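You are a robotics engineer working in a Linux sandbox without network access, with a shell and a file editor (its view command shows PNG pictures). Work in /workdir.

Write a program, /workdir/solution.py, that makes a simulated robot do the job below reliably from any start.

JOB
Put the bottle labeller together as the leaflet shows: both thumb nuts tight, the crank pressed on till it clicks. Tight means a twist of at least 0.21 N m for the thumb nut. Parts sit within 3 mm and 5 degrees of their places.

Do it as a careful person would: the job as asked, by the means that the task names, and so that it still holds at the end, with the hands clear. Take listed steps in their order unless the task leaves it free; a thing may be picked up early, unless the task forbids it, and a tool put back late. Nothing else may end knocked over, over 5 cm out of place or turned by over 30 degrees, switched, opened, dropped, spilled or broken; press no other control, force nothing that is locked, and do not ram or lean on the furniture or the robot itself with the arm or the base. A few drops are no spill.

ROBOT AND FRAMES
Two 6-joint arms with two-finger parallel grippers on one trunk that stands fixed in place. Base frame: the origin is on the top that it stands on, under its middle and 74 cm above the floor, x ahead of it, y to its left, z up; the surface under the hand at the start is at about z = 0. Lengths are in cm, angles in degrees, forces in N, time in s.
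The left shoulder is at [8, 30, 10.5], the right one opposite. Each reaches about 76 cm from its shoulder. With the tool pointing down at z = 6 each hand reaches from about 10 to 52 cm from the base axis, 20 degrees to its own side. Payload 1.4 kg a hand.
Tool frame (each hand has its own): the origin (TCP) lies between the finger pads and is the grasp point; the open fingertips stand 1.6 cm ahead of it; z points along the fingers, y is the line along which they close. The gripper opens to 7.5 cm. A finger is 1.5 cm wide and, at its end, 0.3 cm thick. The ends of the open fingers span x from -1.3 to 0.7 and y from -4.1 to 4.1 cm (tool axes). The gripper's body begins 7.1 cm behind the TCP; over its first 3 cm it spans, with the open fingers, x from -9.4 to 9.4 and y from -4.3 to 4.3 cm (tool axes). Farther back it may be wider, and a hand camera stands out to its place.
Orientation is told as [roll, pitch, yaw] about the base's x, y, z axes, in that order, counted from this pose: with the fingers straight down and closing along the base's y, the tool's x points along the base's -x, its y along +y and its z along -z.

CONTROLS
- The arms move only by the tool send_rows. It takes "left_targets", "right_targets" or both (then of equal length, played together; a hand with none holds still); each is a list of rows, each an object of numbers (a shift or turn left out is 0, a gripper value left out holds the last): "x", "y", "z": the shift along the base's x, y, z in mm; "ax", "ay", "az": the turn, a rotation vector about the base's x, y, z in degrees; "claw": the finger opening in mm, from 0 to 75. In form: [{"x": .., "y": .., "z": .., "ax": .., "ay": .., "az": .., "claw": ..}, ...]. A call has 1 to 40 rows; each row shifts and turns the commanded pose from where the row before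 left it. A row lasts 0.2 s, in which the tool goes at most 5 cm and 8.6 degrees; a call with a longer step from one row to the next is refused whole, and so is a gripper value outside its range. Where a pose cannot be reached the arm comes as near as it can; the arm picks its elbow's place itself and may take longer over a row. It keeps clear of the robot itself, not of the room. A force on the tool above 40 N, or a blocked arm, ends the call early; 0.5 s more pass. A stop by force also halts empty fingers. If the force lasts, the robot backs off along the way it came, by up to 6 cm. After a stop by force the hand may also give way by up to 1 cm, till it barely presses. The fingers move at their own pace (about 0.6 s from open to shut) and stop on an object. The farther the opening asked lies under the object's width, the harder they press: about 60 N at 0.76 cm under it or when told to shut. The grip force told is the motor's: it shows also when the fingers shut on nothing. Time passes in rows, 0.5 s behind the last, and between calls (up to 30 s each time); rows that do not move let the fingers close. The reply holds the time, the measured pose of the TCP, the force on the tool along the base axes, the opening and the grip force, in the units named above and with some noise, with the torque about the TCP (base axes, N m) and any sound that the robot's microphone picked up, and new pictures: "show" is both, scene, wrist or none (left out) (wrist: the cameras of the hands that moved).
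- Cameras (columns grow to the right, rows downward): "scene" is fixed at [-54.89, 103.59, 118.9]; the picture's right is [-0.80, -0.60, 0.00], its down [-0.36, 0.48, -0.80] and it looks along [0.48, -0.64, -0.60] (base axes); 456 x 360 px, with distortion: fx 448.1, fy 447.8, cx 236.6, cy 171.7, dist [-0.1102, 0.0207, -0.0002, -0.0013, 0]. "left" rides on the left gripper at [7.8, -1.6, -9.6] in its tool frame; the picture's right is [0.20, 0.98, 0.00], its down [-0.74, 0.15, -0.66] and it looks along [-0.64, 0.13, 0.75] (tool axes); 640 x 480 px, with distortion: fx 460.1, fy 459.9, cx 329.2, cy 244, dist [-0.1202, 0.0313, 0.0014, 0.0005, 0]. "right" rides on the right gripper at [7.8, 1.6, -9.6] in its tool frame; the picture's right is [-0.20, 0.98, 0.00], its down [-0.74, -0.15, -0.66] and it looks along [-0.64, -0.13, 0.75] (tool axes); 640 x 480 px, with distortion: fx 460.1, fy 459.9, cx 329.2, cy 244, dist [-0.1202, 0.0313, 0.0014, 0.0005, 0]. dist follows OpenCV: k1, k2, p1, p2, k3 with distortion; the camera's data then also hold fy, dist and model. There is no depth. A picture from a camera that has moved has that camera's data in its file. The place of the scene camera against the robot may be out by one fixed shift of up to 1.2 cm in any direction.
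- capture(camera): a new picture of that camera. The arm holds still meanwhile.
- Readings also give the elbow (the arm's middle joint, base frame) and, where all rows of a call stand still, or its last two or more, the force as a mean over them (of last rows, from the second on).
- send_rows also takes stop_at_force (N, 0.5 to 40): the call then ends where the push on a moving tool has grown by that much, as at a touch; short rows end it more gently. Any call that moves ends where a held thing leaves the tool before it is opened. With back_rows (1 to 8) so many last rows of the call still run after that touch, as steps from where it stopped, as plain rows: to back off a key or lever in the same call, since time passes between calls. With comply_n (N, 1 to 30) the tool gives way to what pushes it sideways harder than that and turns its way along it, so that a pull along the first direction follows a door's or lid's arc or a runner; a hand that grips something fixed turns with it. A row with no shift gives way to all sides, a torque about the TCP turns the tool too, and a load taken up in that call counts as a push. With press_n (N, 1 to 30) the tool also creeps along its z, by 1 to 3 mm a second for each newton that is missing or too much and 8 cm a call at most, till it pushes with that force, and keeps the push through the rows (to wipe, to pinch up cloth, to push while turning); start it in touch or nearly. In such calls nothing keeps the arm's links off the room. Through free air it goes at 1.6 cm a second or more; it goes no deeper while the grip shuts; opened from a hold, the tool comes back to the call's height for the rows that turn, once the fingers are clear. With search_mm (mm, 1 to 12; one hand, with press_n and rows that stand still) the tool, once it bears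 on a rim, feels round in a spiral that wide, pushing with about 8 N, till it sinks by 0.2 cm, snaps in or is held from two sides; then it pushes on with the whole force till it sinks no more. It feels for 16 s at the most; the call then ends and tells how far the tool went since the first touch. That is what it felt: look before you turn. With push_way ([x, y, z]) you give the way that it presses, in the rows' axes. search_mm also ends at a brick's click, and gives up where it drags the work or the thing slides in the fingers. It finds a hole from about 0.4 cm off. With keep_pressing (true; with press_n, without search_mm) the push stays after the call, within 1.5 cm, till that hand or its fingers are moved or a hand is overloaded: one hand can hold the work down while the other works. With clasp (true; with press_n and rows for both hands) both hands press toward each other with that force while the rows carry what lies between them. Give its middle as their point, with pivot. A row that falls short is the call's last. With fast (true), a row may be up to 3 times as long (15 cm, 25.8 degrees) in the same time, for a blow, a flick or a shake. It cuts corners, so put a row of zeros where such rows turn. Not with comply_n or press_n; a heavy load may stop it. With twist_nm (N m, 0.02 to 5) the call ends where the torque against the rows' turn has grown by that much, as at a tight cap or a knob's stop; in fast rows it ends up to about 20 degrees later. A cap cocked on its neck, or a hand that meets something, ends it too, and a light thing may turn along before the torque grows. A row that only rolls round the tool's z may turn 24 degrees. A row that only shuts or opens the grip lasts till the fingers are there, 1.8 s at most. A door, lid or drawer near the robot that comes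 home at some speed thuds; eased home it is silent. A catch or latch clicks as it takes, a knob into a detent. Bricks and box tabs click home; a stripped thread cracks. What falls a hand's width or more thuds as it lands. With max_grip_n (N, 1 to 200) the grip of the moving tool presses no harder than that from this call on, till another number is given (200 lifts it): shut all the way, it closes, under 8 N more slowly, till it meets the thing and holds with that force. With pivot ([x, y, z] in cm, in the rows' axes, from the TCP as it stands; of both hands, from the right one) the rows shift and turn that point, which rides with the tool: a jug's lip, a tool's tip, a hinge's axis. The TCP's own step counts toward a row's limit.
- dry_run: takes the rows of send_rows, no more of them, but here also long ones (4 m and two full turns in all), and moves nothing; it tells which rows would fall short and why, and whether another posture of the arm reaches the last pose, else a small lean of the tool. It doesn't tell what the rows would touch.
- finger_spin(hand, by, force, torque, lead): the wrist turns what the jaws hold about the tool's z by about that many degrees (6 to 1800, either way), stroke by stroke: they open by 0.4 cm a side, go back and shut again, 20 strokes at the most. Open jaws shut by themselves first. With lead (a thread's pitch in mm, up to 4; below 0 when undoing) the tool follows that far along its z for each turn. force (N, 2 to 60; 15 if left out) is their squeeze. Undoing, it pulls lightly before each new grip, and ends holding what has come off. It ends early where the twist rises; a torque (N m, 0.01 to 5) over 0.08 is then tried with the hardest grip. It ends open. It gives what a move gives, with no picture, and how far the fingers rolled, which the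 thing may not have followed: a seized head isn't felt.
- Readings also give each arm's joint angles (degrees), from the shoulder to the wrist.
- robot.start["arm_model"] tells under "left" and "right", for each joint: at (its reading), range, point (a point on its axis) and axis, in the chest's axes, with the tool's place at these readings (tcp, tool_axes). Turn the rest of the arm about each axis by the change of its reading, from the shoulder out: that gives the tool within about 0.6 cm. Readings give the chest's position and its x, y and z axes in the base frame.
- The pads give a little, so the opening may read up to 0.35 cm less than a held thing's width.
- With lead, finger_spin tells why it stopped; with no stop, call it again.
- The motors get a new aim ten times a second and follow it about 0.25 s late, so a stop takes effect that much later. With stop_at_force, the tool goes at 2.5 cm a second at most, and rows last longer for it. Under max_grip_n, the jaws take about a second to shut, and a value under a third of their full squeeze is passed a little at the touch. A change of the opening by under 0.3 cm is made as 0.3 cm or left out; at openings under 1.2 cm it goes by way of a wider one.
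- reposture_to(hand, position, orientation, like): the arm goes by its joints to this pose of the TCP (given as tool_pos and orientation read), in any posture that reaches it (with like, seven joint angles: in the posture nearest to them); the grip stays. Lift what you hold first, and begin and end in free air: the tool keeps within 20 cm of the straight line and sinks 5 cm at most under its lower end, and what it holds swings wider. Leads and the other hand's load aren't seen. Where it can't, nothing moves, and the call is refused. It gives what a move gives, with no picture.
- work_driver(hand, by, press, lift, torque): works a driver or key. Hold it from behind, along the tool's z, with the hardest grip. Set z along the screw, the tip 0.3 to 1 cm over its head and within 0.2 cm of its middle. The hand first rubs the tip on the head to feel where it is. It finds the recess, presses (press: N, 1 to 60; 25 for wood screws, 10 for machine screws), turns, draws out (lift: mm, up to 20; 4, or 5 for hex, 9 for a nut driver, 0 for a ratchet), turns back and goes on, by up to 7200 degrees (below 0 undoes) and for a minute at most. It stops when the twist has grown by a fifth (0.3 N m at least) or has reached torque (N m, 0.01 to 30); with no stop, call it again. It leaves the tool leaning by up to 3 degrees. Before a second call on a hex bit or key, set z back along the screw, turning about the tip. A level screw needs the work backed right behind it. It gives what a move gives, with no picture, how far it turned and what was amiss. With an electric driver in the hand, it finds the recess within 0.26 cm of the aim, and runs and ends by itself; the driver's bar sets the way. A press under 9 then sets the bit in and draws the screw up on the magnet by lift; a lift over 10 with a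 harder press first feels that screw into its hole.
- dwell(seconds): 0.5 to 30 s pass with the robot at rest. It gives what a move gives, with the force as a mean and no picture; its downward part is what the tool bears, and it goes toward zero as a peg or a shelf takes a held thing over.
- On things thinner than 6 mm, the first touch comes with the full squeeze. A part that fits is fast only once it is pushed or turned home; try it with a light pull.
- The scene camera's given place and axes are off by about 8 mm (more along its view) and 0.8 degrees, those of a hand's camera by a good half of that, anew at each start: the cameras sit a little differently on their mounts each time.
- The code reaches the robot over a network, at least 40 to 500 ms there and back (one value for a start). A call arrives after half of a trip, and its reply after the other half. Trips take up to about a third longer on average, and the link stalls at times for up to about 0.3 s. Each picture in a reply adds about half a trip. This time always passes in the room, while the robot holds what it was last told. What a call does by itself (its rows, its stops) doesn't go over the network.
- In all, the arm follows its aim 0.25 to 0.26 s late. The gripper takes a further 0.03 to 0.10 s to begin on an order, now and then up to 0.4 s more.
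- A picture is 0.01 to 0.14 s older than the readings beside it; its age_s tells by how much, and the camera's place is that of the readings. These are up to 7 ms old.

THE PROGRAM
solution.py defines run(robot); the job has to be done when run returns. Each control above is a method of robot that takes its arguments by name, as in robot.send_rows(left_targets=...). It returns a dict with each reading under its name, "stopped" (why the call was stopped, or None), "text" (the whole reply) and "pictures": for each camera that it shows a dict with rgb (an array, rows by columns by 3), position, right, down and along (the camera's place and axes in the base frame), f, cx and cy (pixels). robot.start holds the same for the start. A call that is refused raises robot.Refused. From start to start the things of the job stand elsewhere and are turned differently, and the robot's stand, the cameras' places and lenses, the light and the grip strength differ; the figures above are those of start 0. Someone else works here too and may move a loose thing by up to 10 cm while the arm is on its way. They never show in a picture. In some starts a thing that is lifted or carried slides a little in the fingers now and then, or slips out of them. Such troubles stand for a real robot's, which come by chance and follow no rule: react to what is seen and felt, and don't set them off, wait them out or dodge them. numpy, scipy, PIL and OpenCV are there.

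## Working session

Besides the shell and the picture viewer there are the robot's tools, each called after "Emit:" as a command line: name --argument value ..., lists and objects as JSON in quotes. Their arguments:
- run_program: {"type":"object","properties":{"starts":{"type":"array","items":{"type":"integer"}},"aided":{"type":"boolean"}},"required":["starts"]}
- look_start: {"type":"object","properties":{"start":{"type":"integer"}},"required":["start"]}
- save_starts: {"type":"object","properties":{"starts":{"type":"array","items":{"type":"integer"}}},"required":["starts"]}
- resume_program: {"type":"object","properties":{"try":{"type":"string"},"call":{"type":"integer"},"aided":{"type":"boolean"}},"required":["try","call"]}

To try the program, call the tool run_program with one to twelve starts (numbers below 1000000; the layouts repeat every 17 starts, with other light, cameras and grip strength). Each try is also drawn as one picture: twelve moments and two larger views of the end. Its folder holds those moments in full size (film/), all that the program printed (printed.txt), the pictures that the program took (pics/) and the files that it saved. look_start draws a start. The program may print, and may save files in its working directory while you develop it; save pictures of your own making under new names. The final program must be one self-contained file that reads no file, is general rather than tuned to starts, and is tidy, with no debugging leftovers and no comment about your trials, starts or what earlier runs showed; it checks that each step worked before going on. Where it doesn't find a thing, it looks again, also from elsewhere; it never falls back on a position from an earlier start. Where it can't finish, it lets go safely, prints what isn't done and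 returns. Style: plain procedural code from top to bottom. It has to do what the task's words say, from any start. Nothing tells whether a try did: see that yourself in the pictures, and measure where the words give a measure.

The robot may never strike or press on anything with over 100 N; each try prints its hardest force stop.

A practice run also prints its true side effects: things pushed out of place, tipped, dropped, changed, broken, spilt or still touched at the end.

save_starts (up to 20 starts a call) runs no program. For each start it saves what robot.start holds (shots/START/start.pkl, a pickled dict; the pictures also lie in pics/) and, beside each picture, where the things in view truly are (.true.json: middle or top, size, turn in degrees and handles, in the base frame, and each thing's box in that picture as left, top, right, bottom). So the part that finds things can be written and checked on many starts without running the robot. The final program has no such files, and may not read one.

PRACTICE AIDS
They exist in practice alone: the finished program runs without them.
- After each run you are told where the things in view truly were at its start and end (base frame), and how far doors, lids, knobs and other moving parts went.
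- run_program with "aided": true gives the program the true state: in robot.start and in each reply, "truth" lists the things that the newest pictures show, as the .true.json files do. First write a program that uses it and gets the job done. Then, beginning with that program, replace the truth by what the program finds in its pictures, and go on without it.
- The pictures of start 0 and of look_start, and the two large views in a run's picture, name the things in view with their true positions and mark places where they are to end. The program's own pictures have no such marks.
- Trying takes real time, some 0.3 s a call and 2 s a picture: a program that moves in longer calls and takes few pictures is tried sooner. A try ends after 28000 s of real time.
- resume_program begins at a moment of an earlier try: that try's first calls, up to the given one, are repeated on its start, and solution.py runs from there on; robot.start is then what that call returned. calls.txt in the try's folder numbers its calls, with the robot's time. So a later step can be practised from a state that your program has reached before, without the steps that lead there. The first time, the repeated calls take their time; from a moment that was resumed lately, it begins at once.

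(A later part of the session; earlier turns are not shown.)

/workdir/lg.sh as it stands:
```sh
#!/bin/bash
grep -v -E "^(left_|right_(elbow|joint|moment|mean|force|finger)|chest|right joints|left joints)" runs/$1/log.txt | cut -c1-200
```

```bash
cd /workdir && cat src/85_handling.py
```

```text
# ---------------------------------------------------------------- handling parts

HOPS = ((0, 0), (-1, 0), (1, 0), (0, 1), (0, -1), (-2, 0), (2, 0))


def score_in(name, T, view):
    mark_known([view], name)
    _, share, count, _ = fit(name, T, [view], (3, 2), [0.03] * 3 + [0.003] * 3, 1.5)
    return share * agreement(name, T, [view]) if count > 15 else None


def grips_width(hand, grip):
    return -min(0.7, 0.8 * grip['width']) < opening(hand) - grip['width'] < (0.9 if 'held' in grip else 0.4)


def is_holding(hand):
    return bool(ARM[hand]['load']) and grips_width(hand, ARM[hand]['load']['grip'])


def held_pose(hand):
    return true_pose(hand) @ ARM[hand]['load']['pose']


def shut(hand, force):
    send(hand, [ARM[hand]['aim']] * 5, claw=0, max_grip_n=force)


def release(hand, width):
    send(hand, [ARM[hand]['aim']] * 3, claw=width, max_grip_n=200)


def approach(name, hand, tool, width):
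    """Brings the hand near its pose at a part and takes a last look. Returns that pose, put right."""
    on_part, way = inv(THINGS[name]) @ tool, way_out(tool)
    make_room(hand)
    travel(hand, solve(hand, shift(*3.5 * way) @ tool)[0], width)
    home_in(hand, tool, way, (3.0, 2.6))
    view = look(hand)
    T = fit(name, THINGS[name], [view], (20, 14, 9, 6, 4, 3, 2), [0.5, 0.5, 0.04, 0.01, 0.01, 0.01], 0.01,
            view['T'][:3, :3])[0]
    score = score_in(name, T, view)
    note('approach', name, score=score, moved=change(THINGS[name], T, centre(name)), view=view, items=[(name, T)])
    if score is not None and score < 0.25:
        raise Trouble('the %s is no longer where it was' % name)
    THINGS[name] = levelled(name, T)
    return THINGS[name] @ on_part


def grip_part(name, grasp):
    """Closes the fingers on a part where it is."""
    hand, grip = grasp['hand'], grasp['grip']
    tool = approach(name, hand, grasp['tool'], grip['open'])
    home_in(hand, tool, way_out(tool), (2.1, 1.6, 1.0, 0.4, 0.1, 0))
    shut(hand, handling(name)['force'])
    off = (inv(true_pose(hand)) @ tool)[:3, 3] * (1, 0, 1)
    note('closed', name, width=opening(hand), off=off, force=STATE['reply'][hand + '_finger_force'])
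    if not grips_width(hand, grip):
        raise Trouble('the fingers missed the %s' % name)
    ARM[hand]['load'] = dict(name=name, grip=grip, pose=shift(*off) @ inv(grip.get('held', grip['pose'])))
    STATE['last seen'][name] = centre(name)
    del THINGS[name]


def slips(load, view):
    """Poses that a held part may have slipped to, ever farther; how much less likely they are, and the fit they need."""
    tool, pad, swing = view['tool'], np.array([0, 0, 0.8]), np.eye(6)[4]
    yield [tool @ load['pose']], 0, 0.8
    sink = np.r_[unit(tool[2, :3] * (-1, 0, -1)), 0, 0, 0]
    moves = [far * sink for far in (-0.5, 0.5, 1.0)] + [angle * swing for angle in (-0.3, -0.15, 0.15, 0.3)]
    yield [tool @ nudged(load['pose'], move, pad) for move in moves], 0.06, 0.48
    swung = [tool @ nudged(load['pose'], angle * swing, pad) for angle in np.linspace(-1.8, 1.8, 37)]
    slid, middle = grid(-2, 2, -2, 2, 0.2) @ tool[:3, [0, 2]].T, middle_of(shape_of(load['name']))
    starts = best_poses(load['name'], [(T[:3, :3], apply(T, middle) + slid, [view]) for T in swung], 7, 5)
    yield [fit(load['name'], T, [view], (14, 9, 6, 4), [1, 0.1, 1, 0.02, 0.3, 0.02], 0.01, tool[:3, :3])[0]
           for T in starts], 0.15, 0


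def see_load(hand, view):
    """Finds how the part sits in the fingers."""
    load, tool = ARM[hand]['load'], view['tool']
    if not is_holding(hand):
        raise Trouble('the %s has slipped out of the fingers' % load['name'])
    best, merit = None, 0.35
    for starts, doubt, enough in slips(load, view):
        for start in starts:
            T, share, count, _ = fit(load['name'], start, [view], (14, 9, 6, 4, 3, 2),
                                     [0.1, 0.05, 0.1, 0.01, 0.03, 0.01], 0.01, tool[:3, :3])
            if share - doubt > merit and count > 30:
                best, merit = T, share - doubt
        if merit > enough or is_on_pin(load['name'], held_pose(hand)):
            break
    note('load', load['name'], share=merit, moved=None if best is None else change(load['pose'], inv(tool) @ best, load['pose'][:3, 3]), view=view, items=[(load['name'], tool @ load['pose'] if best is None else best)])
    if best is not None:
        load['pose'] = inv(tool) @ turned_to_bore(load['name'], best, [view])


def check_room(hand, T):
    """Makes sure that the hand can take the part to T, as the part now sits in the fingers."""
    load = ARM[hand]['load']
    q, margin = solve(hand, np.array([shift(z=2), shift()]) @ T @ inv(load['pose']))
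    note('room', load['name'], margin=margin.min(), gap=clearance(hand, q, opening(hand)).min())
    if margin.min() < -1.5 or clearance(hand, q, opening(hand)).min() < -0.6:
        raise Trouble('the %s has moved too far in the fingers' % load['name'])


def see_deck(view):
    """The deck's pose as it shows from here."""
    T, share, count = deck_in(view)
    note('deck', 'deck', share=share, count=count, moved=change(THINGS['deck'], T, centre('deck')), view=view, items=[('deck', T)])
    if count > 120 and share < 0.22:
        STATE['deck lost'] = True
        raise Trouble('the deck is no longer where it was')
    return T if share > 0.3 else THINGS['deck']


def sag(hand):
    """How far the aim lies under the tool; this is what makes the tool press."""
    return true_pose(hand)[2, 3] - aimed(hand)[2, 3]


def bearing(hand):
    return STATE['reply'][hand + '_force'][2]


def height_over(hand, T):
    return held_pose(hand)[2, 3] - T[2, 3]


def lower(hand, T, free, top=np.inf):
    """Lowers the held part towards the pose T till it bears on something. Returns how high over T it is then.

    Free is the arm's sag with nothing under the part. The steps grow once the part is below the height top.
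    """
    while not (sag(hand) > free + 0.4 and bearing(hand) > 3.5 or sag(hand) > free + 1.3 or height_over(hand, T) < -0.6):
        if height_over(hand, T) < 0.1 and (bearing(hand) > 2 or sag(hand) > free + 0.8):
            break
        push(hand, 0.6 if bearing(hand) < 2 and 0.6 < height_over(hand, T) < top - 0.3 else 0.3)
        if top < np.inf and norm((held_pose(hand) - T)[:2, 3]) > 0.55:
            raise Trouble('the %s slides down beside its place' % ARM[hand]['load']['name'])
        note('lower', '', height=height_over(hand, T), sag=sag(hand) - free, miss=miss(hand, T @ inv(ARM[hand]['load']['pose']), ARM[hand]['load']['pose'][:3, 3]), force=np.array(STATE['reply'][hand + '_force']))
    return height_over(hand, T)


def ease_off(hand):
    """Takes the push off what the hand bears on."""
    for _ in range(7):
        if bearing(hand) > 3:
            push(hand, -min(0.09 * bearing(hand), 1.2))


def wiggle(hand, radius, twist):
    """Rubs the held part round in a circle on what it bears on, and twists it to and fro."""
    start, before, point = aimed(hand), true_pose(hand), ARM[hand]['load']['pose'][:3, 3]
    a = np.linspace(0, 2 * np.pi, max(15, int(110 * twist)))
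    moves = np.c_[radius * np.cos(a), radius * np.sin(a), 0 * a, 0 * a, 0 * a, twist * np.sin(2 * a)]
    q, margin = solve(hand, np.array([nudged(start, x, apply(start, point)) for x in moves] + [start]))
    if not send(hand, q[margin >= min(0, margin[-1])]):
        raise Trouble('the %s hand was stopped' % hand)
    went = change(before, true_pose(hand), apply(before, point))
    note('wiggle', '', radius=radius, went=went, force=np.array(STATE['reply'][hand + '_force']))
    if went[2] < -0.15:
        correct(hand, went * (1, 1, 0, 0, 0, 1), point)


def let_go(hand):
    load = ARM[hand]['load']
    ease_off(hand)
    THINGS[load['name']], ARM[hand]['load'] = held_pose(hand), None
    release(hand, load['grip']['open'])
    rise(hand, way_out(aimed(hand)), 3.0)


def set_down(grasp):
    """Sets the held part down on the table."""
    hand, load = grasp['hand'], ARM[grasp['hand']]['load']
    rest = grasp['tool'] @ inv(grasp['grip']['pose'])
    travel(hand, solve(hand, shift(z=2.5) @ grasp['tool'])[0])
    see_load(hand, look(hand))
    check_room(hand, rest)
    home_in(hand, rest @ inv(load['pose']), UP, (1.8, 1.2, 0.6), load['pose'][:3, 3])
    lower(hand, rest, sag(hand))
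    let_go(hand)


def bring_over(name, grasp):
    """Brings the held part over its pin. Returns the pose of its seat as it shows, and the line of sight to the pin."""
    hand, entry = grasp['hand'], entry_of(name)
    load = ARM[hand]['load']
    on_deck = inv(THINGS['deck']) @ grasp['tool'] @ inv(grasp['grip']['pose'])
    goal = THINGS['deck'] @ on_deck
    travel(hand, solve(hand, shift(z=entry + HOVER) @ grasp['tool'])[0])
    for heights in ((1.4, 1.2), (1.0, 0.8)):
        home_in(hand, goal @ inv(load['pose']), UP, entry + np.array(heights), load['pose'][:3, 3])
        view = look(hand)
        see_load(hand, view)
        check_room(hand, goal)
        goal = see_deck(view) @ on_deck
    return goal, apply(seat(name), entry * UP) - view['T'][:3, 3]


def line_up(hand, T):
    """Brings the held part just over the pose T, and exactly in line with it."""
    load = ARM[hand]['load']
    for _ in range(8):
        if height_over(hand, T) < 0.45:
            push(hand, -0.4)
    for height in (0.65, 0.5, 0.35, 0.25, 0.2, 0.15):
        x = miss(hand, T @ inv(load['pose']), load['pose'][:3, 3])
        note('over', '', miss=x)
        if height < 0.3 and norm(x[:2]) < 0.05 or x[2] > -0.1:
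            break
        correct(hand, np.r_[0.8 * x[:2], np.clip(x[2] + height, -0.3, -0.05), 0.5 * x[3:]], load['pose'][:3, 3])


def work_down(name, hand, goal, top, enough):
    """Lowers the held part from over the height top, wiggling it where it sticks. Returns its first and last height."""
    line_up(hand, shift(z=top) @ goal)
    free = sag(hand)
    first = height = lower(hand, goal, free, top)
    for count, radius in enumerate((0.25, 0.3, 0.45, 0.6, 0.45)):
        if height < enough or count and height > top - 0.35:
            break
        wiggle(hand, radius, handling(name).get('twist', 0.12) * (1 + 0.25 * count))
        height = lower(hand, goal, free, top)
    return first, height


def insert(name, grasp):
    """Puts the held part on its pin and lowers it as far as it goes.

    Sight tells least along its own line, so a part that lands on the rim is tried farther along that line
    first: the height at which it landed tells which way.
    """
    hand, entry = grasp['hand'], entry_of(name)
    enough = entry - 0.3 if 'nut' in name or name == 'crank' else 0.3 if name == 'reel cover' else 0.6
    for spacing in np.array([1, 1.5, 0.7]) * handling(name).get('hop', 0.18):
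        goal, sight_line = bring_over(name, grasp)
        along = unit(sight_line * (1, 1, 0))
        first, height = work_down(name, hand, goal, entry, enough)
        lead = np.clip((first - entry) * (sight_line @ along) / sight_line[2], -0.3, 0.3)
        for ahead, aside in HOPS:
            if height < max(enough, entry - 0.6):
                break
            hop = (lead + spacing * ahead) * along + spacing * aside * np.cross(UP, along)
            note('hop', name, lead=lead, hop=hop, height=height - entry)
            height = work_down(name, hand, shift(*hop) @ goal, max(first, entry), enough)[1]
        if height < max(enough, 0.8):
            if 'nut' in name:
                turn_along(twisted(aimed(hand), 6 * np.arange(1, 8)), twist_nm=0.2)
            return let_go(hand)
        ease_off(hand)
        rise(hand)
    STATE['deck lost'] = True
    raise Trouble('the %s did not go onto its place' % name)


# ---------------------------------------------------------------- nuts and crank

def turn_along(poses, **options):
    """Turns the right hand through these poses. Returns whether the twist stopped it."""
    q, margin = solve('right', poses)
    before = true_pose('right')
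    ran = margin.min() > -1.5 and send('right', q, **options)
    note('turn', '', ran=ran, went=change(before, true_pose('right'), before[:3, 3]), moment=np.array(STATE['reply']['right_moment']), force=np.array(STATE['reply']['right_force']), width=opening('right'))
    if not ran and 'torque' not in (STATE['reply']['stopped'] or ''):
        raise Trouble('the right hand was stopped while it turned')
    return not ran


def twisted(T, degrees):
    """The pose turned clockwise about its own upright, for each of the angles."""
    return frame(about(2, -np.radians(degrees)) @ T[:3, :3], T[:3, 3])


def twist():
    return STATE['reply']['right_moment'][2]


def turn_to(stroke, goal):
    """Turns the open right hand, where it is, to one of the stroke's directions."""
    at = np.argmax([np.trace(tool[:3, :3].T @ aimed('right')[:3, :3]) for tool in stroke])
    way = np.linspace(at, goal, abs(goal - at) + 1).astype(int)
    turn_along(shift(*aimed('right')[:3, 3] - stroke[at, :3, 3]) @ stroke[way])


def tighten(idle):
    """Turns the gripped nut on in small steps. Returns the greatest twist, beyond the idle one, that lasted."""
    twists, most = [0, 0], 0
    while most < TIGHT + 0.16 and len(twists) < 28:
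        turn_along(twisted(aimed('right'), np.array([2.0, 2.0, 2.0])))
        twists.append(twist() - idle)
        most = max(most, np.median(twists[-3:]))
    return most


def screw(name):
    """Runs a nut down its thread, stroke by stroke, and tightens it."""
    hand, grip = 'right', handling(name)['grips'][0]
    (stroke, way_in), over = nut_stroke(name), np.clip(off_seat(name, THINGS[name])[1], 0, 0.9)
    tool = approach(name, hand, shift(z=over) @ stroke[way_in], grip['width'] + 1.4)
    stroke = shift(*(tool - stroke[way_in])[:2, 3], 0.1) @ stroke
    home_in(hand, stroke[way_in], UP, over + np.array([2.1, 1.5, 0.9, 0.4, 0.2]))
    idle, seated, turns = [0.08], False, (len(stroke) - 1) / 60
    for count in range(int(10 / turns)):
        turn_to(stroke, 0)
        home_in(hand, stroke[0], UP, max(over - LEAD * turns * count, 0) + np.array([0.05, 0]))
        shut(hand, 60 if seated else 30)
        if not grips_width(hand, grip):
            raise Trouble('the fingers missed the %s' % name)
        reached = tighten(np.median(idle)) if seated else 0
        if reached > TIGHT + 0.08:
            print('The %s is tight at %.2f N m.' % (name, reached))
            STATE['tight'].add(name)
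            break
        if not seated:
            push(hand, 0.15)
        seated = not seated and turn_along(shift(*aimed(hand)[:3, 3] - stroke[0, :3, 3]) @ stroke[1:], twist_nm=0.2)
        if not seated:
            idle.append(twist())
        release(hand, grip['width'] + 1.4)
    release(hand, grip['width'] + 1.4)
    turn_to(stroke, way_in)
    THINGS[name] = seat(name)
    rise(hand, UP, 3.0)


def crank_angle(T, deck):
    return np.degrees(yaw_of(inv(deck) @ T))


def fasten_crank():
    """Takes the crank on its shaft by the hub, turns it to where the leaflet has it and presses it till it clicks."""
    name, hand = 'crank', 'right'
    angle, options = crank_angle(THINGS[name], THINGS['deck']), []
    level = seat(name) @ frame(about(2, np.radians(angle)), (0, 0, 0.35))
    for grip in grips((0, 0, 1.3), 2.4, (0, -6, 6, -12, 12), (0, 180), pads=PADS[:1]):
        for share in (1, 0.5):
            tools = twisted(level @ grip['pose'], np.linspace(0, share * angle, 12))
            q, margin = solve(hand, frame(t=np.outer((0, 3.5), UP))[:, None] @ tools)
            room = min(margin.min() / 6, clearance(hand, q[0], grip['open'], [name, 'deck', 'winding spool']).min(), 1.5)
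            merit = room - grip['cost'] + 2 * share * (room > 0.3 or abs(angle) < 20)
            options.append((merit, share, dict(hand=hand, tool=tools[0], grip=dict(grip, pose=inv(THINGS[name]) @ tools[0]))))
    _, share, grasp = max(options, key=lambda option: option[0])
    note('crank', name, angle=angle, options=np.array([o[0] for o in options]))
    grip_part(name, grasp)
    angle *= share
    for _ in range(3):
        if abs(angle) > 1 and turn_along(twisted(aimed(hand), np.linspace(0, angle, int(abs(angle) / 5) + 2)[1:]), twist_nm=0.4):
            break
        view = look(hand)
        see_load(hand, view)
        angle = crank_angle(held_pose(hand), see_deck(view)) * (share == 1)
    if share == 1:
        press(hand)
    let_go(hand)


def press(hand):
    """Pushes the held part straight down, harder and harder, till something clicks."""
    free, start = sag(hand), true_pose(hand)
    while not STATE['clicked'] and bearing(hand) < 34 and sag(hand) < free + 6:
        aside = 0.04 * np.array(STATE['reply'][hand + '_force'][:2])
        correct(hand, np.r_[aside, -0.35, 0, 0, 0], np.zeros(3), 0.3)
        off = miss(hand, start, np.zeros(3))
        note('press', '', miss=off, sag=sag(hand) - free, force=np.array(STATE['reply'][hand + '_force']))
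        if norm(off[:2]) > 1.2 or off[2] > 2:
            break


# ---------------------------------------------------------------- the job

def is_on_pin(name, T):
    beside, over, lean = off_seat(name, T)
    return beside < 0.5 and over < entry_of(name) - 0.1 and lean < 0.2


def is_done(name):
    beside, over, lean = off_seat(name, THINGS[name])
    note('check', name, beside=beside, over=over, lean=np.degrees(lean))
    if name == 'crank' and not (STATE['clicked'] and abs(crank_angle(THINGS[name], THINGS['deck'])) < 4):
        return False
    return ('nut' not in name or name in STATE['tight']) and beside < 0.3 and abs(over) < 0.27 and lean < np.radians(3.5)


def mount(name):
    """Takes a part to its seat, by way of the table if it has to be gripped anew, and sees that it sits there."""
    if STATE.pop('deck lost', False):
        find_again('deck')
    hand = side_of(name)
    for _ in range(7):
        locate(name, hand)
        if is_done(name):
            THINGS[name] = seat(name)
            return
        hand = 'right'
        if 'nut' in name and is_on_pin(name, THINGS[name]):
            screw(name)
        elif name == 'crank' and is_on_pin(name, THINGS[name]):
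            fasten_crank()
        else:
            source, target, final = plan(name)
            note('plan', name, hand=source['hand'], final=final, pinch=not target, costs=np.array([source['cost'], (target or source)['cost'], source['grip']['cost']]), tilts=np.degrees(np.arccos(-0.99999 * np.array([source['tool'][2, 2], (target or source)['tool'][2, 2]]))), at=centre(name))
            grip_part(name, source)
            rise(source['hand'])
            if final:
                insert(name, target)
                hand = source['hand']
            elif target:
                set_down(target)
            else:
                put_aside(source['hand'])
    raise Trouble('the %s does not come to sit in its place' % name)


def put_aside(hand):
    """Sets the held part down on a free spot, in one of the ways in which it rests well, or else as it hangs."""
    load, R = ARM[hand]['load'], held_pose(hand)[:3, :3]
    name, grip = load['name'], dict(load['grip'], pose=inv(load['pose']))
    ways = [(upright(ups[0]), 0) for ups in handling(name)['rests']]
    ways += [(way, lift) for lift in (0, 0.5, 1) for way in (R, upright(-true_pose(hand)[:3, 2]) @ R)]
    for way, lift in ways:
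        poses = [resting_at(name, spin @ way, spot + lift * UP)
                 for spot in free_spots(name, 3) for spin in about(2, np.arange(16) * np.pi / 8)]
        grasps = [grasp for T in poses for grasp in rate_grasps(name, T, grips=[grip]) if grasp['hand'] == hand]
        if costs_of(grasps).min() < np.inf:
            return set_down(grasps[costs_of(grasps).argmin()])
    raise Trouble('no place was found to set the %s down' % name)


def free_hand(hand, attempt):
    """Empties a hand and lifts it clear. A part that is on its pin is left there."""
    load = ARM[hand]['load']
    if not is_holding(hand):
        if load:
            STATE['last seen'][load['name']], ARM[hand]['load'] = held_pose(hand)[:3, 3], None
        release(hand, opening(hand) + 1.5)
        rise(hand, way_out(aimed(hand)))
    elif is_on_pin(load['name'], held_pose(hand)):
        let_go(hand)
    elif attempt < 2:
        rise(hand)
        put_aside(hand)
    else:
        lower(hand, np.eye(4), sag(hand))
        let_go(hand)


def recover():
    for hand in ARM:
        for attempt in range(4):
            try:
                free_hand(hand, attempt)
                break
            except Trouble as trouble:
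                print(trouble)


def managed(step, attempts, *arguments):
    """Tries a step again after each trouble. Returns whether it got done."""
    for _ in range(attempts):
        try:
            step(*arguments)
            return True
        except Trouble as trouble:
            print(trouble)
            STATE['shunned'] += [true_pose(hand) for hand in ARM]
            note('trouble', '', text=str(trouble) + ' | ' + str(STATE['reply']['stopped']))
            recover()
    return False


def run(robot):
    """Mounts the parts in their order. The peel plate, which nothing holds, is checked once more at the end."""
    STATE.update({'robot': robot, 'reply': robot.start, 'wall': -58.5, 'unseen height': 9.5, 'sightings': [],
                  'doubtful': [], 'last seen': {}, 'shunned': [], 'tight': set(), 'clicked': False})
    for hand in PARKED:
        set_up_arm(hand, robot.start)
    left = list(SEATS) + ['peel plate']
    if managed(survey, 2):
        for name in STATE['doubtful']:
            managed(locate, 1, name, side_of(name))
        while left and managed(mount, 5, left[0]):
            left.pop(0)
            STATE['shunned'].clear()
    for hand in ARM:
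        managed(park, 2, hand)
    print('Not in place: ' + ', '.join(dict.fromkeys(left)) if left else 'The labeller is put together.')
```

Emit:
run_program --starts '[816,827,819,820,823,825,826,830,831,829]'

```text
start 816: the program ran to its end; ended at 2465 s after 1151 calls; force stops 0; side effects: none; picture: runs/026_start816/film.png
truly, at the start (base frame, cm): reel plate middle [48.3, 25.6, 1.8], turned -165.0 degrees; label reel middle [24.9, 24.9, 3.1], turned -79.0 degrees; reel cover middle [45.1, 11.8, 1.9], turned -1.0 degrees; guide roller middle [33.8, -33.8, 3.3], turned -133.0 degrees; guide roller middle [48.4, -41.1, 2.5], turned -111.0 degrees; press roller middle [23.8, -55.2, 3.3], turned -72.0 degrees; bridge bar middle [23.6, -43.7, 2.0], turned -87.0 degrees; peel plate middle [40.6, -53.9, 3.6], turned -87.0 degrees; winding spool middle [35.4, -42.9, 3.5], turned -169.0 degrees; thumb nut middle [38.7, 28.3, 1.2], turned 111.0 degrees; crank middle [45.9, -57.9, 1.5], turned -98.0 degrees; parts board middle [32.7, -45.3, 1.1], turned -87.0 degrees; parts board middle [34.5, 14.9, 0.4], turned -92.0 degrees; labeller deck middle [34.5, -15.0, 4.8], turned -90.0 degrees; leaflet middle [60.9, -6.9, 13.3], turned -89.0 degrees
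truly, at the end (base frame, cm): bridge bar middle [30.0, -20.3, 7.2], turned 96.0 degrees; peel plate middle [37.6, -25.7, 4.5], turned 6.0 degrees; thumb nut middle [30.2, -22.1, 8.3], turned 34.0 degrees; crank middle [40.2, -18.8, 9.3], turned -84.0 degrees; parts board middle [32.7, -45.3, 1.1], turned -87.0 degrees; labeller deck middle [34.5, -14.9, 4.8], turned -84.0 degrees; parts board middle [34.6, 14.9, 0.4], turned -92.0 degrees
The thumb nut 1 is tight at 0.38 N m.
the right hand was stopped while it turned
The thumb nut 2 is tight at 0.40 N m.
the crank has moved too far in the fingers
The labeller is put together.
real 1766 s, cpu 176 s, 273 MB, 1151 calls, 198 pics

start 827: the program ran to its end; ended at 2035 s after 1002 calls; force stops 0; side effects: none; picture: runs/026_start827/film.png
truly, at the start (base frame, cm): reel plate middle [22.3, 10.9, 1.9], turned 172.0 degrees; label reel middle [22.8, 22.1, 2.8], turned -96.0 degrees; guide roller middle [48.2, -55.3, 1.1], turned 96.0 degrees; guide roller middle [31.1, -52.2, 3.3], turned 151.0 degrees; press roller middle [29.0, -58.2, 3.3], turned 37.0 degrees; bridge bar middle [22.5, -46.0, 2.0], turned -88.0 degrees; peel plate middle [39.4, -56.3, 3.6], turned -88.0 degrees; winding spool middle [42.3, -38.1, 3.5], turned -52.0 degrees; thumb nut middle [29.0, -1.2, 1.5], turned 97.0 degrees; crank middle [44.9, -48.8, 1.5], turned 9.0 degrees; parts board middle [31.5, -47.6, 1.1], turned -88.0 degrees; parts board middle [29.6, 8.1, 0.4], turned -90.0 degrees; labeller deck middle [34.5, -20.0, 4.8], turned -90.0 degrees; leaflet middle [58.2, -10.3, 13.3], turned -94.0 degrees
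truly, at the end (base frame, cm): reel plate middle [36.3, -12.8, 2.7], turned 96.0 degrees; label reel middle [36.3, -12.8, 4.2], turned 129.0 degrees; reel cover middle [36.3, -12.8, 7.0], turned -87.0 degrees; guide roller middle [29.5, -23.1, 4.1], turned 28.0 degrees; guide roller middle [29.5, -19.6, 4.1], turned -120.0 degrees; press roller middle [29.5, -30.4, 4.1], turned 173.0 degrees; bridge bar middle [29.4, -25.0, 7.2], turned 90.0 degrees; peel plate middle [36.5, -31.0, 4.5], turned 0.0 degrees; winding spool middle [38.0, -24.5, 4.3], turned 0.0 degrees; thumb nut middle [29.5, -26.8, 8.3], turned 147.0 degrees; thumb nut middle [36.3, -12.8, 8.8], turned 121.0 degrees; crank middle [39.8, -24.5, 9.3], turned -90.0 degrees; parts board middle [31.5, -47.6, 1.1], turned -88.0 degrees; labeller deck middle [34.5, -20.0, 4.8], turned -90.0 degrees; leaflet middle [58.2, -10.3, 13.3], turned -94.0 degrees
the label reel slides down beside its place
The thumb nut 1 is tight at 0.38 N m.
The thumb nut 2 is tight at 0.37 N m.
The labeller is put together.
real 1491 s, cpu 105 s, 273 MB, 1002 calls, 160 pics

start 819: the program ran to its end; ended at 2450 s after 1111 calls; force stops 0; side effects: none; picture: runs/026_start819/film.png
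truly, at the start (base frame, cm): reel plate middle [41.7, 27.8, 1.9], turned -16.0 degrees; label reel middle [24.7, 18.4, 3.1], turned -169.0 degrees; reel cover middle [43.3, 6.1, 1.9], turned 90.0 degrees; guide roller middle [34.1, -28.9, 2.5], turned 111.0 degrees; guide roller middle [46.2, -54.9, 3.3], turned 179.0 degrees; press roller middle [37.9, -54.8, 3.3], turned -126.0 degrees; bridge bar middle [25.5, -42.0, 2.0], turned -90.0 degrees; peel plate middle [42.0, -53.0, 3.6], turned -90.0 degrees; winding spool middle [49.0, -38.2, 3.2], turned 39.0 degrees; thumb nut middle [27.8, 3.0, 1.5], turned -72.0 degrees; thumb nut middle [22.7, 4.4, 1.5], turned 86.0 degrees; crank middle [32.3, -40.1, 1.8], turned -179.0 degrees; parts board middle [34.5, -44.0, 1.1], turned -90.0 degrees; parts board middle [34.0, 14.2, 0.4], turned -87.0 degrees; leaflet middle [59.6, -4.7, 13.3], turned -91.0 degrees; labeller deck middle [34.5, -15.0, 4.8], turned -90.0 degrees
truly, at the end (base frame, cm): reel plate middle [36.3, -7.9, 2.7], turned 11.0 degrees; label reel middle [36.3, -7.9, 4.2], turned 117.0 degrees; reel cover middle [36.2, -7.8, 7.0], turned 75.0 degrees; guide roller middle [29.5, -14.6, 4.1], turned -1.0 degrees; guide roller middle [29.5, -18.2, 4.1], turned -10.0 degrees; press roller middle [29.5, -25.4, 4.1], turned 9.0 degrees; bridge bar middle [29.5, -20.0, 7.2], turned 90.0 degrees; peel plate middle [36.5, -26.0, 4.5], turned 0.0 degrees; winding spool middle [38.0, -19.5, 4.3], turned 90.0 degrees; thumb nut middle [29.5, -21.8, 8.3], turned -35.0 degrees; thumb nut middle [36.3, -7.8, 8.8], turned 87.0 degrees; crank middle [39.8, -19.5, 9.3], turned -89.0 degrees; parts board middle [34.5, -44.0, 1.1], turned -90.0 degrees; labeller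 deck middle [34.5, -15.0, 4.8], turned -90.0 degrees; parts board middle [34.0, 14.2, 0.4], turned -87.0 degrees
The thumb nut 1 is tight at 0.40 N m.
The thumb nut 2 is tight at 0.44 N m.
the right hand was stopped on its way
the right hand was stopped on its way
The labeller is put together.
real 1752 s, cpu 173 s, 272 MB, 1111 calls, 190 pics

start 820: the program ran to its end; ended at 2042 s after 1010 calls; force stops 0; side effects: none; picture: runs/026_start820/film.png
truly, at the start (base frame, cm): reel plate middle [47.1, 26.7, 1.8], turned 167.0 degrees; label reel middle [27.9, 25.6, 3.1], turned 147.0 degrees; reel cover middle [34.2, 7.4, 1.9], turned 88.0 degrees; guide roller middle [34.9, -59.5, 1.1], turned 179.0 degrees; guide roller middle [40.9, -29.2, 2.0], turned -123.0 degrees; press roller middle [42.1, -41.4, 3.3], turned -39.0 degrees; bridge bar middle [25.2, -42.0, 2.0], turned -91.0 degrees; peel plate middle [41.6, -53.3, 3.6], turned -91.0 degrees; winding spool middle [26.2, -55.9, 3.5], turned -159.0 degrees; thumb nut middle [21.1, 7.6, 1.5], turned -134.0 degrees; crank middle [45.0, -34.3, 1.8], turned 59.0 degrees; labeller deck middle [34.5, -15.0, 4.8], turned -90.0 degrees; parts board middle [34.2, -44.2, 1.1], turned -91.0 degrees; parts board middle [33.7, 13.5, 0.4], turned -93.0 degrees; leaflet middle [61.0, -7.5, 13.3], turned -90.0 degrees
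truly, at the end (base frame, cm): reel plate middle [36.3, -7.8, 2.7], turned 49.0 degrees; label reel middle [36.3, -7.9, 4.2], turned 153.0 degrees; reel cover middle [36.3, -7.8, 7.0], turned 59.0 degrees; guide roller middle [29.5, -14.6, 4.1], turned 107.0 degrees; guide roller middle [29.5, -18.2, 4.1], turned -104.0 degrees; press roller middle [29.5, -25.4, 4.1], turned 53.0 degrees; bridge bar middle [29.6, -19.9, 7.2], turned 90.0 degrees; peel plate middle [36.4, -26.0, 4.5], turned 0.0 degrees; winding spool middle [38.0, -19.5, 4.3], turned -91.0 degrees; thumb nut middle [36.3, -7.8, 8.8], turned 94.0 degrees; thumb nut middle [29.5, -21.8, 8.3], turned -75.0 degrees; crank middle [39.8, -19.5, 9.3], turned -90.0 degrees; parts board middle [34.2, -44.2, 1.1], turned -91.0 degrees; labeller deck middle [34.5, -15.0, 4.8], turned -90.0 degrees; parts board middle [33.7, 13.6, 0.4], turned -93.0 degrees
The thumb nut 1 is tight at 0.39 N m.
The thumb nut 2 is tight at 0.41 N m.
The labeller is put together.
real 1609 s, cpu 119 s, 273 MB, 1010 calls, 163 pics

start 823: the program ran to its end; ended at 1963 s after 1052 calls; force stops 0; side effects: none; picture: runs/026_start823/film.png
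truly, at the start (base frame, cm): reel plate middle [39.3, 27.6, 1.9], turned -20.0 degrees; label reel middle [22.0, 8.1, 3.1], turned 83.0 degrees; reel cover middle [22.1, 24.0, 1.9], turned -15.0 degrees; guide roller middle [25.7, -54.4, 3.3], turned -164.0 degrees; guide roller middle [31.3, -29.1, 2.0], turned -143.0 degrees; press roller middle [36.3, -59.9, 1.6], turned 0.0 degrees; bridge bar middle [23.2, -42.8, 2.0], turned -87.0 degrees; peel plate middle [40.3, -52.9, 3.6], turned -87.0 degrees; winding spool middle [41.7, -37.5, 3.5], turned -123.0 degrees; thumb nut middle [32.6, 5.8, 1.5], turned 44.0 degrees; thumb nut middle [28.7, 11.2, 1.5], turned -115.0 degrees; crank middle [35.8, -44.3, 1.8], turned 60.0 degrees; parts board middle [33.2, 17.0, 0.4], turned -90.0 degrees; parts board middle [32.3, -44.3, 1.1], turned -87.0 degrees; leaflet middle [59.6, -7.7, 13.3], turned -93.0 degrees; labeller deck middle [34.5, -15.0, 4.8], turned -90.0 degrees
truly, at the end (base frame, cm): reel plate middle [36.3, -7.8, 2.7], turned -31.0 degrees; label reel middle [36.3, -7.9, 4.2], turned 39.0 degrees; reel cover middle [36.3, -7.9, 7.0], turned 31.0 degrees; guide roller middle [29.5, -14.6, 4.1], turned -74.0 degrees; guide roller middle [29.6, -18.2, 4.1], turned -94.0 degrees; press roller middle [29.6, -25.4, 4.1], turned -90.0 degrees; bridge bar middle [29.5, -20.0, 7.2], turned 89.0 degrees; peel plate middle [36.5, -26.0, 4.5], turned 1.0 degrees; winding spool middle [38.0, -19.5, 4.3], turned -89.0 degrees; thumb nut middle [29.5, -21.8, 8.3], turned 56.0 degrees; thumb nut middle [36.3, -7.8, 8.8], turned 176.0 degrees; crank middle [39.8, -19.5, 9.3], turned -89.0 degrees; parts board middle [32.3, -44.3, 1.1], turned -87.0 degrees;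 labeller deck middle [34.5, -15.0, 4.8], turned -90.0 degrees; parts board middle [33.2, 17.0, 0.4], turned -90.0 degrees
The thumb nut 1 is tight at 0.38 N m.
the guide roller 2 slides down beside its place
The thumb nut 2 is tight at 0.37 N m.
The labeller is put together.
real 1572 s, cpu 134 s, 270 MB, 1052 calls, 172 pics

start 825: the program ran to its end; ended at 2032 s after 1081 calls; force stops 0; side effects: none; picture: runs/026_start825/film.png
truly, at the start (base frame, cm): reel plate middle [39.6, 26.2, 1.8], turned -129.0 degrees; label reel middle [21.5, 20.2, 3.1], turned 17.0 degrees; reel cover middle [41.2, 9.3, 1.9], turned -50.0 degrees; guide roller middle [29.3, -37.9, 3.3], turned -6.0 degrees; guide roller middle [51.0, -40.6, 1.1], turned -89.0 degrees; press roller middle [36.9, -50.7, 3.3], turned 127.0 degrees; bridge bar middle [25.5, -42.0, 2.0], turned -90.0 degrees; peel plate middle [42.0, -53.0, 3.6], turned -90.0 degrees; winding spool middle [40.3, -38.4, 3.5], turned 159.0 degrees; thumb nut middle [27.5, 13.2, 1.5], turned 90.0 degrees; thumb nut middle [30.9, 7.9, 1.5], turned -80.0 degrees; crank middle [40.5, -31.1, 1.4], turned -6.0 degrees; parts board middle [34.5, -44.0, 1.1], turned -90.0 degrees; parts board middle [33.4, 12.6, 0.4], turned -92.0 degrees; leaflet middle [58.4, 1.0, 13.3], turned -89.0 degrees; labeller deck middle [34.5, -15.0, 4.8], turned -90.0 degrees
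truly, at the end (base frame, cm): reel plate middle [36.2, -7.8, 2.7], turned -113.0 degrees; label reel middle [36.3, -7.9, 4.2], turned -72.0 degrees; reel cover middle [36.3, -7.9, 7.0], turned -64.0 degrees; guide roller middle [29.5, -14.5, 4.1], turned 56.0 degrees; guide roller middle [29.5, -18.1, 4.1], turned -101.0 degrees; press roller middle [29.5, -25.4, 4.1], turned -128.0 degrees; bridge bar middle [29.5, -20.0, 7.2], turned -89.0 degrees; peel plate middle [36.5, -26.0, 4.5], turned 0.0 degrees; winding spool middle [38.0, -19.5, 4.3], turned -180.0 degrees; thumb nut middle [36.3, -7.8, 8.8], turned 3.0 degrees; thumb nut middle [29.5, -21.8, 8.3], turned -2.0 degrees; crank middle [39.8, -19.5, 9.3], turned -91.0 degrees; parts board middle [34.4, -43.9, 1.1], turned -90.0 degrees; labeller deck middle [34.5, -15.0, 4.8], turned -90.0 degrees; parts board middle [33.4, 12.5, 0.4], turned -92.0 degrees
The thumb nut 1 is tight at 0.42 N m.
the right hand was stopped on its way
the right hand was stopped on its way
The thumb nut 2 is tight at 0.38 N m.
the right hand was stopped on its way
The labeller is put together.
real 1500 s, cpu 135 s, 274 MB, 1081 calls, 191 pics

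start 826: the program ran to its end; ended at 2267 s after 1073 calls; force stops 1, the hardest at 40 N; side effects: none; picture: runs/026_start826/film.png
truly, at the start (base frame, cm): reel plate middle [38.6, 23.3, 1.9], turned -132.0 degrees; label reel middle [22.7, 12.6, 3.1], turned 105.0 degrees; reel cover middle [45.6, 5.6, 1.9], turned -5.0 degrees; guide roller middle [28.2, -28.9, 2.1], turned -7.0 degrees; guide roller middle [17.2, -42.2, 1.1], turned -89.0 degrees; press roller middle [30.9, -51.4, 3.3], turned -46.0 degrees; bridge bar middle [25.5, -42.0, 2.0], turned -90.0 degrees; peel plate middle [42.0, -53.0, 3.6], turned -90.0 degrees; winding spool middle [48.8, -35.8, 3.2], turned 40.0 degrees; thumb nut middle [25.6, 0.6, 1.2], turned 44.0 degrees; thumb nut middle [34.5, 0.5, 1.1], turned -70.0 degrees; crank middle [37.5, -50.3, 1.8], turned -48.0 degrees; parts board middle [34.5, 14.0, 0.4], turned -90.0 degrees; parts board middle [34.5, -44.0, 1.1], turned -90.0 degrees; leaflet middle [61.1, 3.2, 13.3], turned -90.0 degrees; labeller deck middle [34.5, -15.0, 4.8], turned -90.0 degrees
truly, at the end (base frame, cm): reel plate middle [36.4, -7.7, 2.7], turned -149.0 degrees; label reel middle [36.5, -7.7, 4.2], turned 52.0 degrees; reel cover middle [36.4, -7.8, 7.0], turned -22.0 degrees; guide roller middle [29.5, -18.1, 4.1], turned -20.0 degrees; guide roller middle [29.6, -14.5, 4.1], turned -179.0 degrees; press roller middle [29.5, -25.3, 4.1], turned 104.0 degrees; bridge bar middle [29.5, -19.9, 7.2], turned 89.0 degrees; peel plate middle [36.4, -25.9, 4.5], turned 0.0 degrees; winding spool middle [38.0, -19.5, 4.3], turned 89.0 degrees; thumb nut middle [29.5, -21.7, 8.3], turned 161.0 degrees; thumb nut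 middle [36.4, -7.7, 8.8], turned -40.0 degrees; crank middle [39.8, -19.5, 9.3], turned -91.0 degrees; parts board middle [34.4, -43.8, 1.1], turned -90.0 degrees; labeller deck middle [34.5, -14.9, 4.8], turned -91.0 degrees; parts board middle [34.5, 14.0, 0.4], turned -90.0 degrees
the left hand was stopped on its way
The thumb nut 1 is tight at 0.41 N m.
the right hand was stopped
The thumb nut 2 is tight at 0.38 N m.
The labeller is put together.
real 1692 s, cpu 137 s, 271 MB, 1073 calls, 179 pics

start 830: the program ran to its end; ended at 2066 s after 1029 calls; force stops 0; side effects: none; picture: runs/026_start830/film.png
truly, at the start (base frame, cm): reel plate middle [43.4, 20.3, 1.9], turned 79.0 degrees; reel cover middle [36.5, 8.0, 1.9], turned -105.0 degrees; guide roller middle [26.9, -55.6, 3.3], turned -175.0 degrees; guide roller middle [33.8, -54.6, 3.3], turned 93.0 degrees; press roller middle [45.8, -49.6, 3.3], turned -24.0 degrees; bridge bar middle [25.6, -42.3, 2.0], turned -89.0 degrees; peel plate middle [42.3, -53.1, 3.6], turned -89.0 degrees; winding spool middle [44.4, -40.9, 3.5], turned -134.0 degrees; thumb nut middle [27.8, 11.0, 1.5], turned -129.0 degrees; thumb nut middle [48.5, 10.1, 0.7], turned 5.0 degrees; crank middle [34.0, -44.7, 1.8], turned 170.0 degrees; parts board middle [31.7, 16.5, 0.4], turned -105.0 degrees; parts board middle [34.7, -44.2, 1.1], turned -89.0 degrees; leaflet middle [61.3, -7.2, 13.3], turned -90.0 degrees
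truly, at the end (base frame, cm): reel plate middle [36.2, -7.8, 2.7], turned 38.0 degrees; label reel middle [36.3, -7.9, 4.2], turned 82.0 degrees; reel cover middle [36.3, -7.8, 7.0], turned -121.0 degrees; guide roller middle [29.5, -18.1, 4.1], turned 17.0 degrees; guide roller middle [29.5, -14.5, 4.1], turned 151.0 degrees; press roller middle [29.5, -25.4, 4.1], turned 80.0 degrees; bridge bar middle [29.6, -20.0, 7.2], turned 90.0 degrees; peel plate middle [36.4, -26.0, 4.5], turned 1.0 degrees; winding spool middle [38.0, -19.4, 4.3], turned -90.0 degrees; thumb nut middle [36.3, -7.8, 8.8], turned 177.0 degrees; thumb nut middle [29.5, -21.8, 8.3], turned 13.0 degrees; crank middle [39.8, -19.5, 9.3], turned -91.0 degrees; parts board middle [34.6, -44.2, 1.1], turned -89.0 degrees; labeller deck middle [34.5, -15.0, 4.8], turned -90.0 degrees; parts board middle [31.7, 16.5, 0.4], turned -105.0 degrees
The thumb nut 1 is tight at 0.42 N m.
The thumb nut 2 is tight at 0.38 N m.
The labeller is put together.
real 1532 s, cpu 117 s, 272 MB, 1029 calls, 168 pics

start 831: the program ran to its end; ended at 1964 s after 1013 calls; force stops 0; side effects: none; picture: runs/026_start831/film.png
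truly, at the start (base frame, cm): reel plate middle [40.2, 25.5, 1.8], turned 135.0 degrees; label reel middle [24.2, 3.1, 3.1], turned 173.0 degrees; reel cover middle [35.5, 5.1, 1.9], turned -90.0 degrees; guide roller middle [36.8, -33.5, 3.3], turned 115.0 degrees; guide roller middle [37.0, -43.8, 3.3], turned -68.0 degrees; press roller middle [42.9, -59.6, 1.5], turned -16.0 degrees; bridge bar middle [26.3, -40.8, 2.0], turned -94.0 degrees; peel plate middle [42.0, -52.9, 3.6], turned -94.0 degrees; winding spool middle [43.7, -35.5, 3.5], turned -94.0 degrees; thumb nut middle [20.5, 13.9, 1.5], turned 44.0 degrees; thumb nut middle [20.9, 25.7, 0.8], turned -119.0 degrees; crank middle [25.7, -54.7, 1.5], turned -94.0 degrees; parts board middle [35.1, -43.4, 1.1], turned -94.0 degrees; parts board middle [28.7, 12.0, 0.4], turned -90.0 degrees; labeller deck middle [34.5, -15.0, 4.8], turned -90.0 degrees; leaflet middle [60.4, -6.2, 13.3], turned -85.0 degrees
truly, at the end (base frame, cm): reel plate middle [36.3, -7.8, 2.7], turned 17.0 degrees; label reel middle [36.3, -7.8, 4.2], turned 142.0 degrees; reel cover middle [36.3, -7.9, 7.0], turned -105.0 degrees; guide roller middle [29.5, -18.2, 4.1], turned -158.0 degrees; guide roller middle [29.5, -14.5, 4.1], turned 6.0 degrees; press roller middle [29.5, -25.3, 4.1], turned -24.0 degrees; bridge bar middle [29.5, -20.1, 7.2], turned 89.0 degrees; peel plate middle [36.4, -26.1, 4.5], turned 0.0 degrees; winding spool middle [38.0, -19.5, 4.3], turned -90.0 degrees; thumb nut middle [36.3, -7.8, 8.8], turned 10.0 degrees; thumb nut middle [29.5, -21.8, 8.3], turned 32.0 degrees; crank middle [39.8, -19.5, 9.3], turned -90.0 degrees; parts board middle [35.1, -43.4, 1.1], turned -94.0 degrees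; labeller deck middle [34.5, -15.0, 4.8], turned -90.0 degrees; parts board middle [28.7, 12.0, 0.4], turned -90.0 degrees
The thumb nut 1 is tight at 0.37 N m.
The thumb nut 2 is tight at 0.38 N m.
The labeller is put together.
real 1488 s, cpu 127 s, 269 MB, 1013 calls, 163 pics

start 829: the program ran to its end; ended at 2350 s after 1161 calls; force stops 0; side effects: none; picture: runs/026_start829/film.png
truly, at the start (base frame, cm): reel plate middle [46.2, 21.6, 1.8], turned 174.0 degrees; label reel middle [33.5, 22.3, 2.9], turned 8.0 degrees; reel cover middle [36.7, -1.1, 1.9], turned 7.0 degrees; guide roller middle [44.5, -54.9, 3.3], turned -143.0 degrees; guide roller middle [21.6, -34.0, 1.1], turned -177.0 degrees; press roller middle [22.7, -59.7, 3.3], turned -74.0 degrees; bridge bar middle [23.5, -48.7, 2.0], turned -86.0 degrees; peel plate middle [40.7, -58.6, 3.6], turned -86.0 degrees; winding spool middle [38.8, -38.4, 3.5], turned 102.0 degrees; thumb nut middle [23.9, 8.5, 1.5], turned 76.0 degrees; thumb nut middle [47.2, 9.3, 1.5], turned -177.0 degrees; crank middle [35.1, -54.8, 1.8], turned -49.0 degrees; parts board middle [32.6, -50.1, 1.1], turned -86.0 degrees; parts board middle [34.7, 8.4, 0.4], turned -91.0 degrees
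truly, at the end (base frame, cm): reel plate middle [36.4, -12.8, 2.7], turned -172.0 degrees; label reel middle [36.4, -12.8, 4.2], turned 41.0 degrees; reel cover middle [36.3, -12.8, 7.0], turned -8.0 degrees; guide roller middle [29.6, -23.2, 4.1], turned -38.0 degrees; guide roller middle [29.6, -19.6, 4.1], turned 45.0 degrees; press roller middle [29.5, -30.4, 4.1], turned 16.0 degrees; bridge bar middle [29.5, -24.9, 7.2], turned 91.0 degrees; peel plate middle [36.5, -31.0, 4.5], turned 0.0 degrees; winding spool middle [38.0, -24.5, 4.3], turned 88.0 degrees; thumb nut middle [36.3, -12.8, 8.8], turned 32.0 degrees; thumb nut middle [29.5, -26.8, 8.3], turned -22.0 degrees; crank middle [39.8, -24.5, 9.3], turned -90.0 degrees; parts board middle [32.6, -50.1, 1.1], turned -86.0 degrees; labeller deck middle [34.5, -20.0, 4.8], turned -90.0 degrees; parts board middle [34.7, 8.4, 0.4], turned -91.0 degrees
the left hand cannot reach that far
The thumb nut 1 is tight at 0.39 N m.
The thumb nut 2 is tight at 0.41 N m.
the peel plate slides down beside its place
The labeller is put together.
real 1651 s, cpu 153 s, 271 MB, 1161 calls, 187 pics
```

```bash
cd /workdir && ./lg.sh 026_start816 | grep -E " (DROP|FAILED|trouble|search|again|hop|plan|mount) |heard|leant" | cut -c1-260; echo; ./lg.sh 026_start826 | grep -E " (DROP|FAILED|trouble|search|again|hop|plan|mount) |heard|leant" | cut -c1-260
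```

```text
  65    202 mount reel plate real=379.47
  73    234 plan reel plate hand=left final=True pinch=False costs=[0.35 0.44 1.70] tilts=[15.52 24.00] at=[48.18 25.85 1.91]
 125    310 mount label reel real=435.10
 131    326 plan label reel hand=left final=True pinch=False costs=[0.27 0.20 0.63] tilts=[29.65 30.00] at=[24.63 25.01 3.27]
 177    404 mount reel cover real=482.21
 183    422 plan reel cover hand=left final=True pinch=False costs=[0.36 0.49 1.70] tilts=[24.23 24.00] at=[44.96 12.14 2.05]
 225    483 mount thumb nut 1 real=528.78
 231    499 plan thumb nut 1 hand=left final=False pinch=False costs=[0.97 1.01 0.00] tilts=[47.28 0.26] at=[38.43 28.51 1.37]
 263    576 plan thumb nut 1 hand=right final=True pinch=False costs=[0.55 0.00 0.13] tilts=[6.01 6.01] at=[19.91 -8.38 0.91]
 405    929 mount guide roller 1 real=830.79
 411    946 plan guide roller 1 hand=right final=True pinch=False costs=[0.19 0.45 0.31] tilts=[15.00 15.00] at=[33.95 -33.97 3.41]
 458   1017 mount guide roller 2 real=878.36
 464   1035 plan guide roller 2 hand=right final=True pinch=False costs=[0.25 0.52 0.31] tilts=[15.00 15.00] at=[48.66 -41.08 2.76]
 511   1106 mount press roller real=924.36
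 518   1132 plan press roller hand=right final=True pinch=False costs=[0.18 0.28 0.63] tilts=[30.00 30.00] at=[24.11 -55.62 3.42]
 567   1206 mount bridge bar real=972.94
 574   1227 plan bridge bar hand=right final=True pinch=False costs=[0.44 0.47 0.00] tilts=[0.26 0.26] at=[24.01 -44.02 2.04]
 614   1294 mount thumb nut 2 real=1015.73
 622   1320 plan thumb nut 2 hand=left final=False pinch=False costs=[0.58 1.01 0.00] tilts=[8.14 0.26] at=[20.50 17.51 1.21]
 654   1398 plan thumb nut 2 hand=right final=True pinch=False costs=[0.70 0.00 0.13] tilts=[6.01 6.00] at=[19.97 -8.56 0.83]
 793   1742 trouble  text=the right hand was stopped while it turned | stopped in row 3 (right hand): the held thing left the tool; the commanded pose is now the measured one
 797   1748 mount thumb nut 2 real=1334.72
 819   1793 again deck share=0.66 moved=[-0.0 0.9 0.7 -0.0 -0.0 5.6]
 855   1863 mount peel plate real=1392.42
 861   1882 plan peel plate hand=right final=True pinch=False costs=[0.18 1.03 0.75] tilts=[36.00 36.00] at=[40.94 -54.06 3.65]
 904   1958 mount winding spool real=1441.78
 910   1973 plan winding spool hand=right final=True pinch=False costs=[0.22 0.37 0.31] tilts=[15.00 15.00] at=[35.55 -43.05 3.66]
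 958   2043 mount crank real=1494.30
 979   2101 search crank score=0.51 at=[45.02 -55.72 2.26]
 986   2136 plan crank hand=right final=False pinch=False costs=[1.32 1.19 0.63] tilts=[35.43 35.71] at=[46.35 -58.21 2.34]
1002   2182 trouble  text=the crank has moved too far in the fingers | None
1019   2214 mount crank real=1611.99
1028   2237 plan crank hand=right final=False pinch=False costs=[0.67 0.72 0.00] tilts=[6.19 5.72] at=[18.00 -15.48 1.08]
1059   2308 plan crank hand=right final=True pinch=False costs=[0.99 0.96 2.29] tilts=[38.37 52.00] at=[16.91 -7.98 1.17]
1133 ! {'heard': 'snap'}
1144   2446 mount peel plate real=1756.09

  57    144 mount reel plate real=346.25
  63    190 plan reel plate hand=left final=True pinch=False costs=[0.33 0.54 1.70] tilts=[23.86 24.00] at=[39.08 23.35 1.91]
 115    270 mount label reel real=411.73
 121    288 plan label reel hand=left final=True pinch=False costs=[0.22 0.22 0.63] tilts=[29.78 30.00] at=[22.91 12.67 3.20]
 134    312 trouble  text=the left hand was stopped on its way | stopped in row 4 (left hand): the held thing left the tool; the commanded pose is now the measured one
 138    318 mount label reel real=433.91
 154    347 search label reel score=0.76 at=[23.97 12.25 0.87]
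 160    367 plan label reel hand=left final=True pinch=False costs=[0.21 0.22 0.63] tilts=[29.67 30.00] at=[23.91 12.13 3.11]
 206    440 mount reel cover real=502.68
 212    455 plan reel cover hand=right final=True pinch=False costs=[0.57 0.38 1.70] tilts=[24.25 24.00] at=[45.94 5.41 1.97]
 256    528 mount thumb nut 1 real=559.54
 263    554 plan thumb nut 1 hand=right final=False pinch=False costs=[0.58 1.26 0.63] tilts=[16.04 30.00] at=[34.63 0.37 1.17]
 295    620 plan thumb nut 1 hand=right final=True pinch=False costs=[0.73 0.00 0.13] tilts=[6.01 6.00] at=[20.01 -14.99 0.83]
 440    977 mount guide roller 1 real=893.14
 446    996 plan guide roller 1 hand=right final=True pinch=False costs=[1.85 1.99 2.50] tilts=[28.31 62.00] at=[16.79 -42.29 1.41]
 493   1081 mount guide roller 2 real=947.26
 499   1100 plan guide roller 2 hand=right final=True pinch=False costs=[1.60 2.70 1.09] tilts=[15.71 52.00] at=[27.99 -29.15 2.36]
 539   1165 trouble  text=the right hand was stopped | stopped in row 9 (right hand): the force on the tool passed its limit at 40 N (the readings are from after the stop); the commanded pose is now t
 543   1172 mount guide roller 2 real=1014.44
 551   1189 mount press roller real=1024.32
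 557   1209 plan press roller hand=right final=True pinch=False costs=[0.16 0.26 0.63] tilts=[30.00 30.00] at=[30.50 -51.73 3.38]
 607   1295 mount bridge bar real=1075.30
 614   1318 plan bridge bar hand=right final=True pinch=False costs=[0.59 0.41 0.00] tilts=[0.26 0.26] at=[25.14 -42.16 1.91]
 659   1399 mount thumb nut 2 real=1126.78
 666   1426 plan thumb nut 2 hand=right final=False pinch=False costs=[0.90 0.95 0.00] tilts=[48.86 0.26] at=[25.69 0.64 1.27]
 698   1495 plan thumb nut 2 hand=right final=True pinch=False costs=[0.75 0.00 0.13] tilts=[6.01 6.01] at=[19.96 -8.13 0.81]
 845   1848 mount peel plate real=1432.32
 852   1873 plan peel plate hand=right final=True pinch=False costs=[1.22 0.16 0.50] tilts=[24.00 24.00] at=[41.55 -53.63 3.53]
 892   1931 mount winding spool real=1475.61
 898   1946 plan winding spool hand=right final=True pinch=False costs=[0.26 0.18 0.63] tilts=[17.05 30.00] at=[48.64 -36.23 3.26]
 947   2021 mount crank real=1529.24
 953   2037 plan crank hand=right final=False pinch=False costs=[0.95 1.37 0.63] tilts=[24.07 35.71] at=[37.03 -50.72 1.98]
 985   2108 plan crank hand=right final=True pinch=False costs=[1.05 0.70 2.50] tilts=[28.34 62.00] at=[18.19 -14.62 1.18]
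1054 ! {'heard': 'snap', 'stops so far': '1, the hardest at 40 N'}
1066   2243 mount peel plate real=1681.32
```

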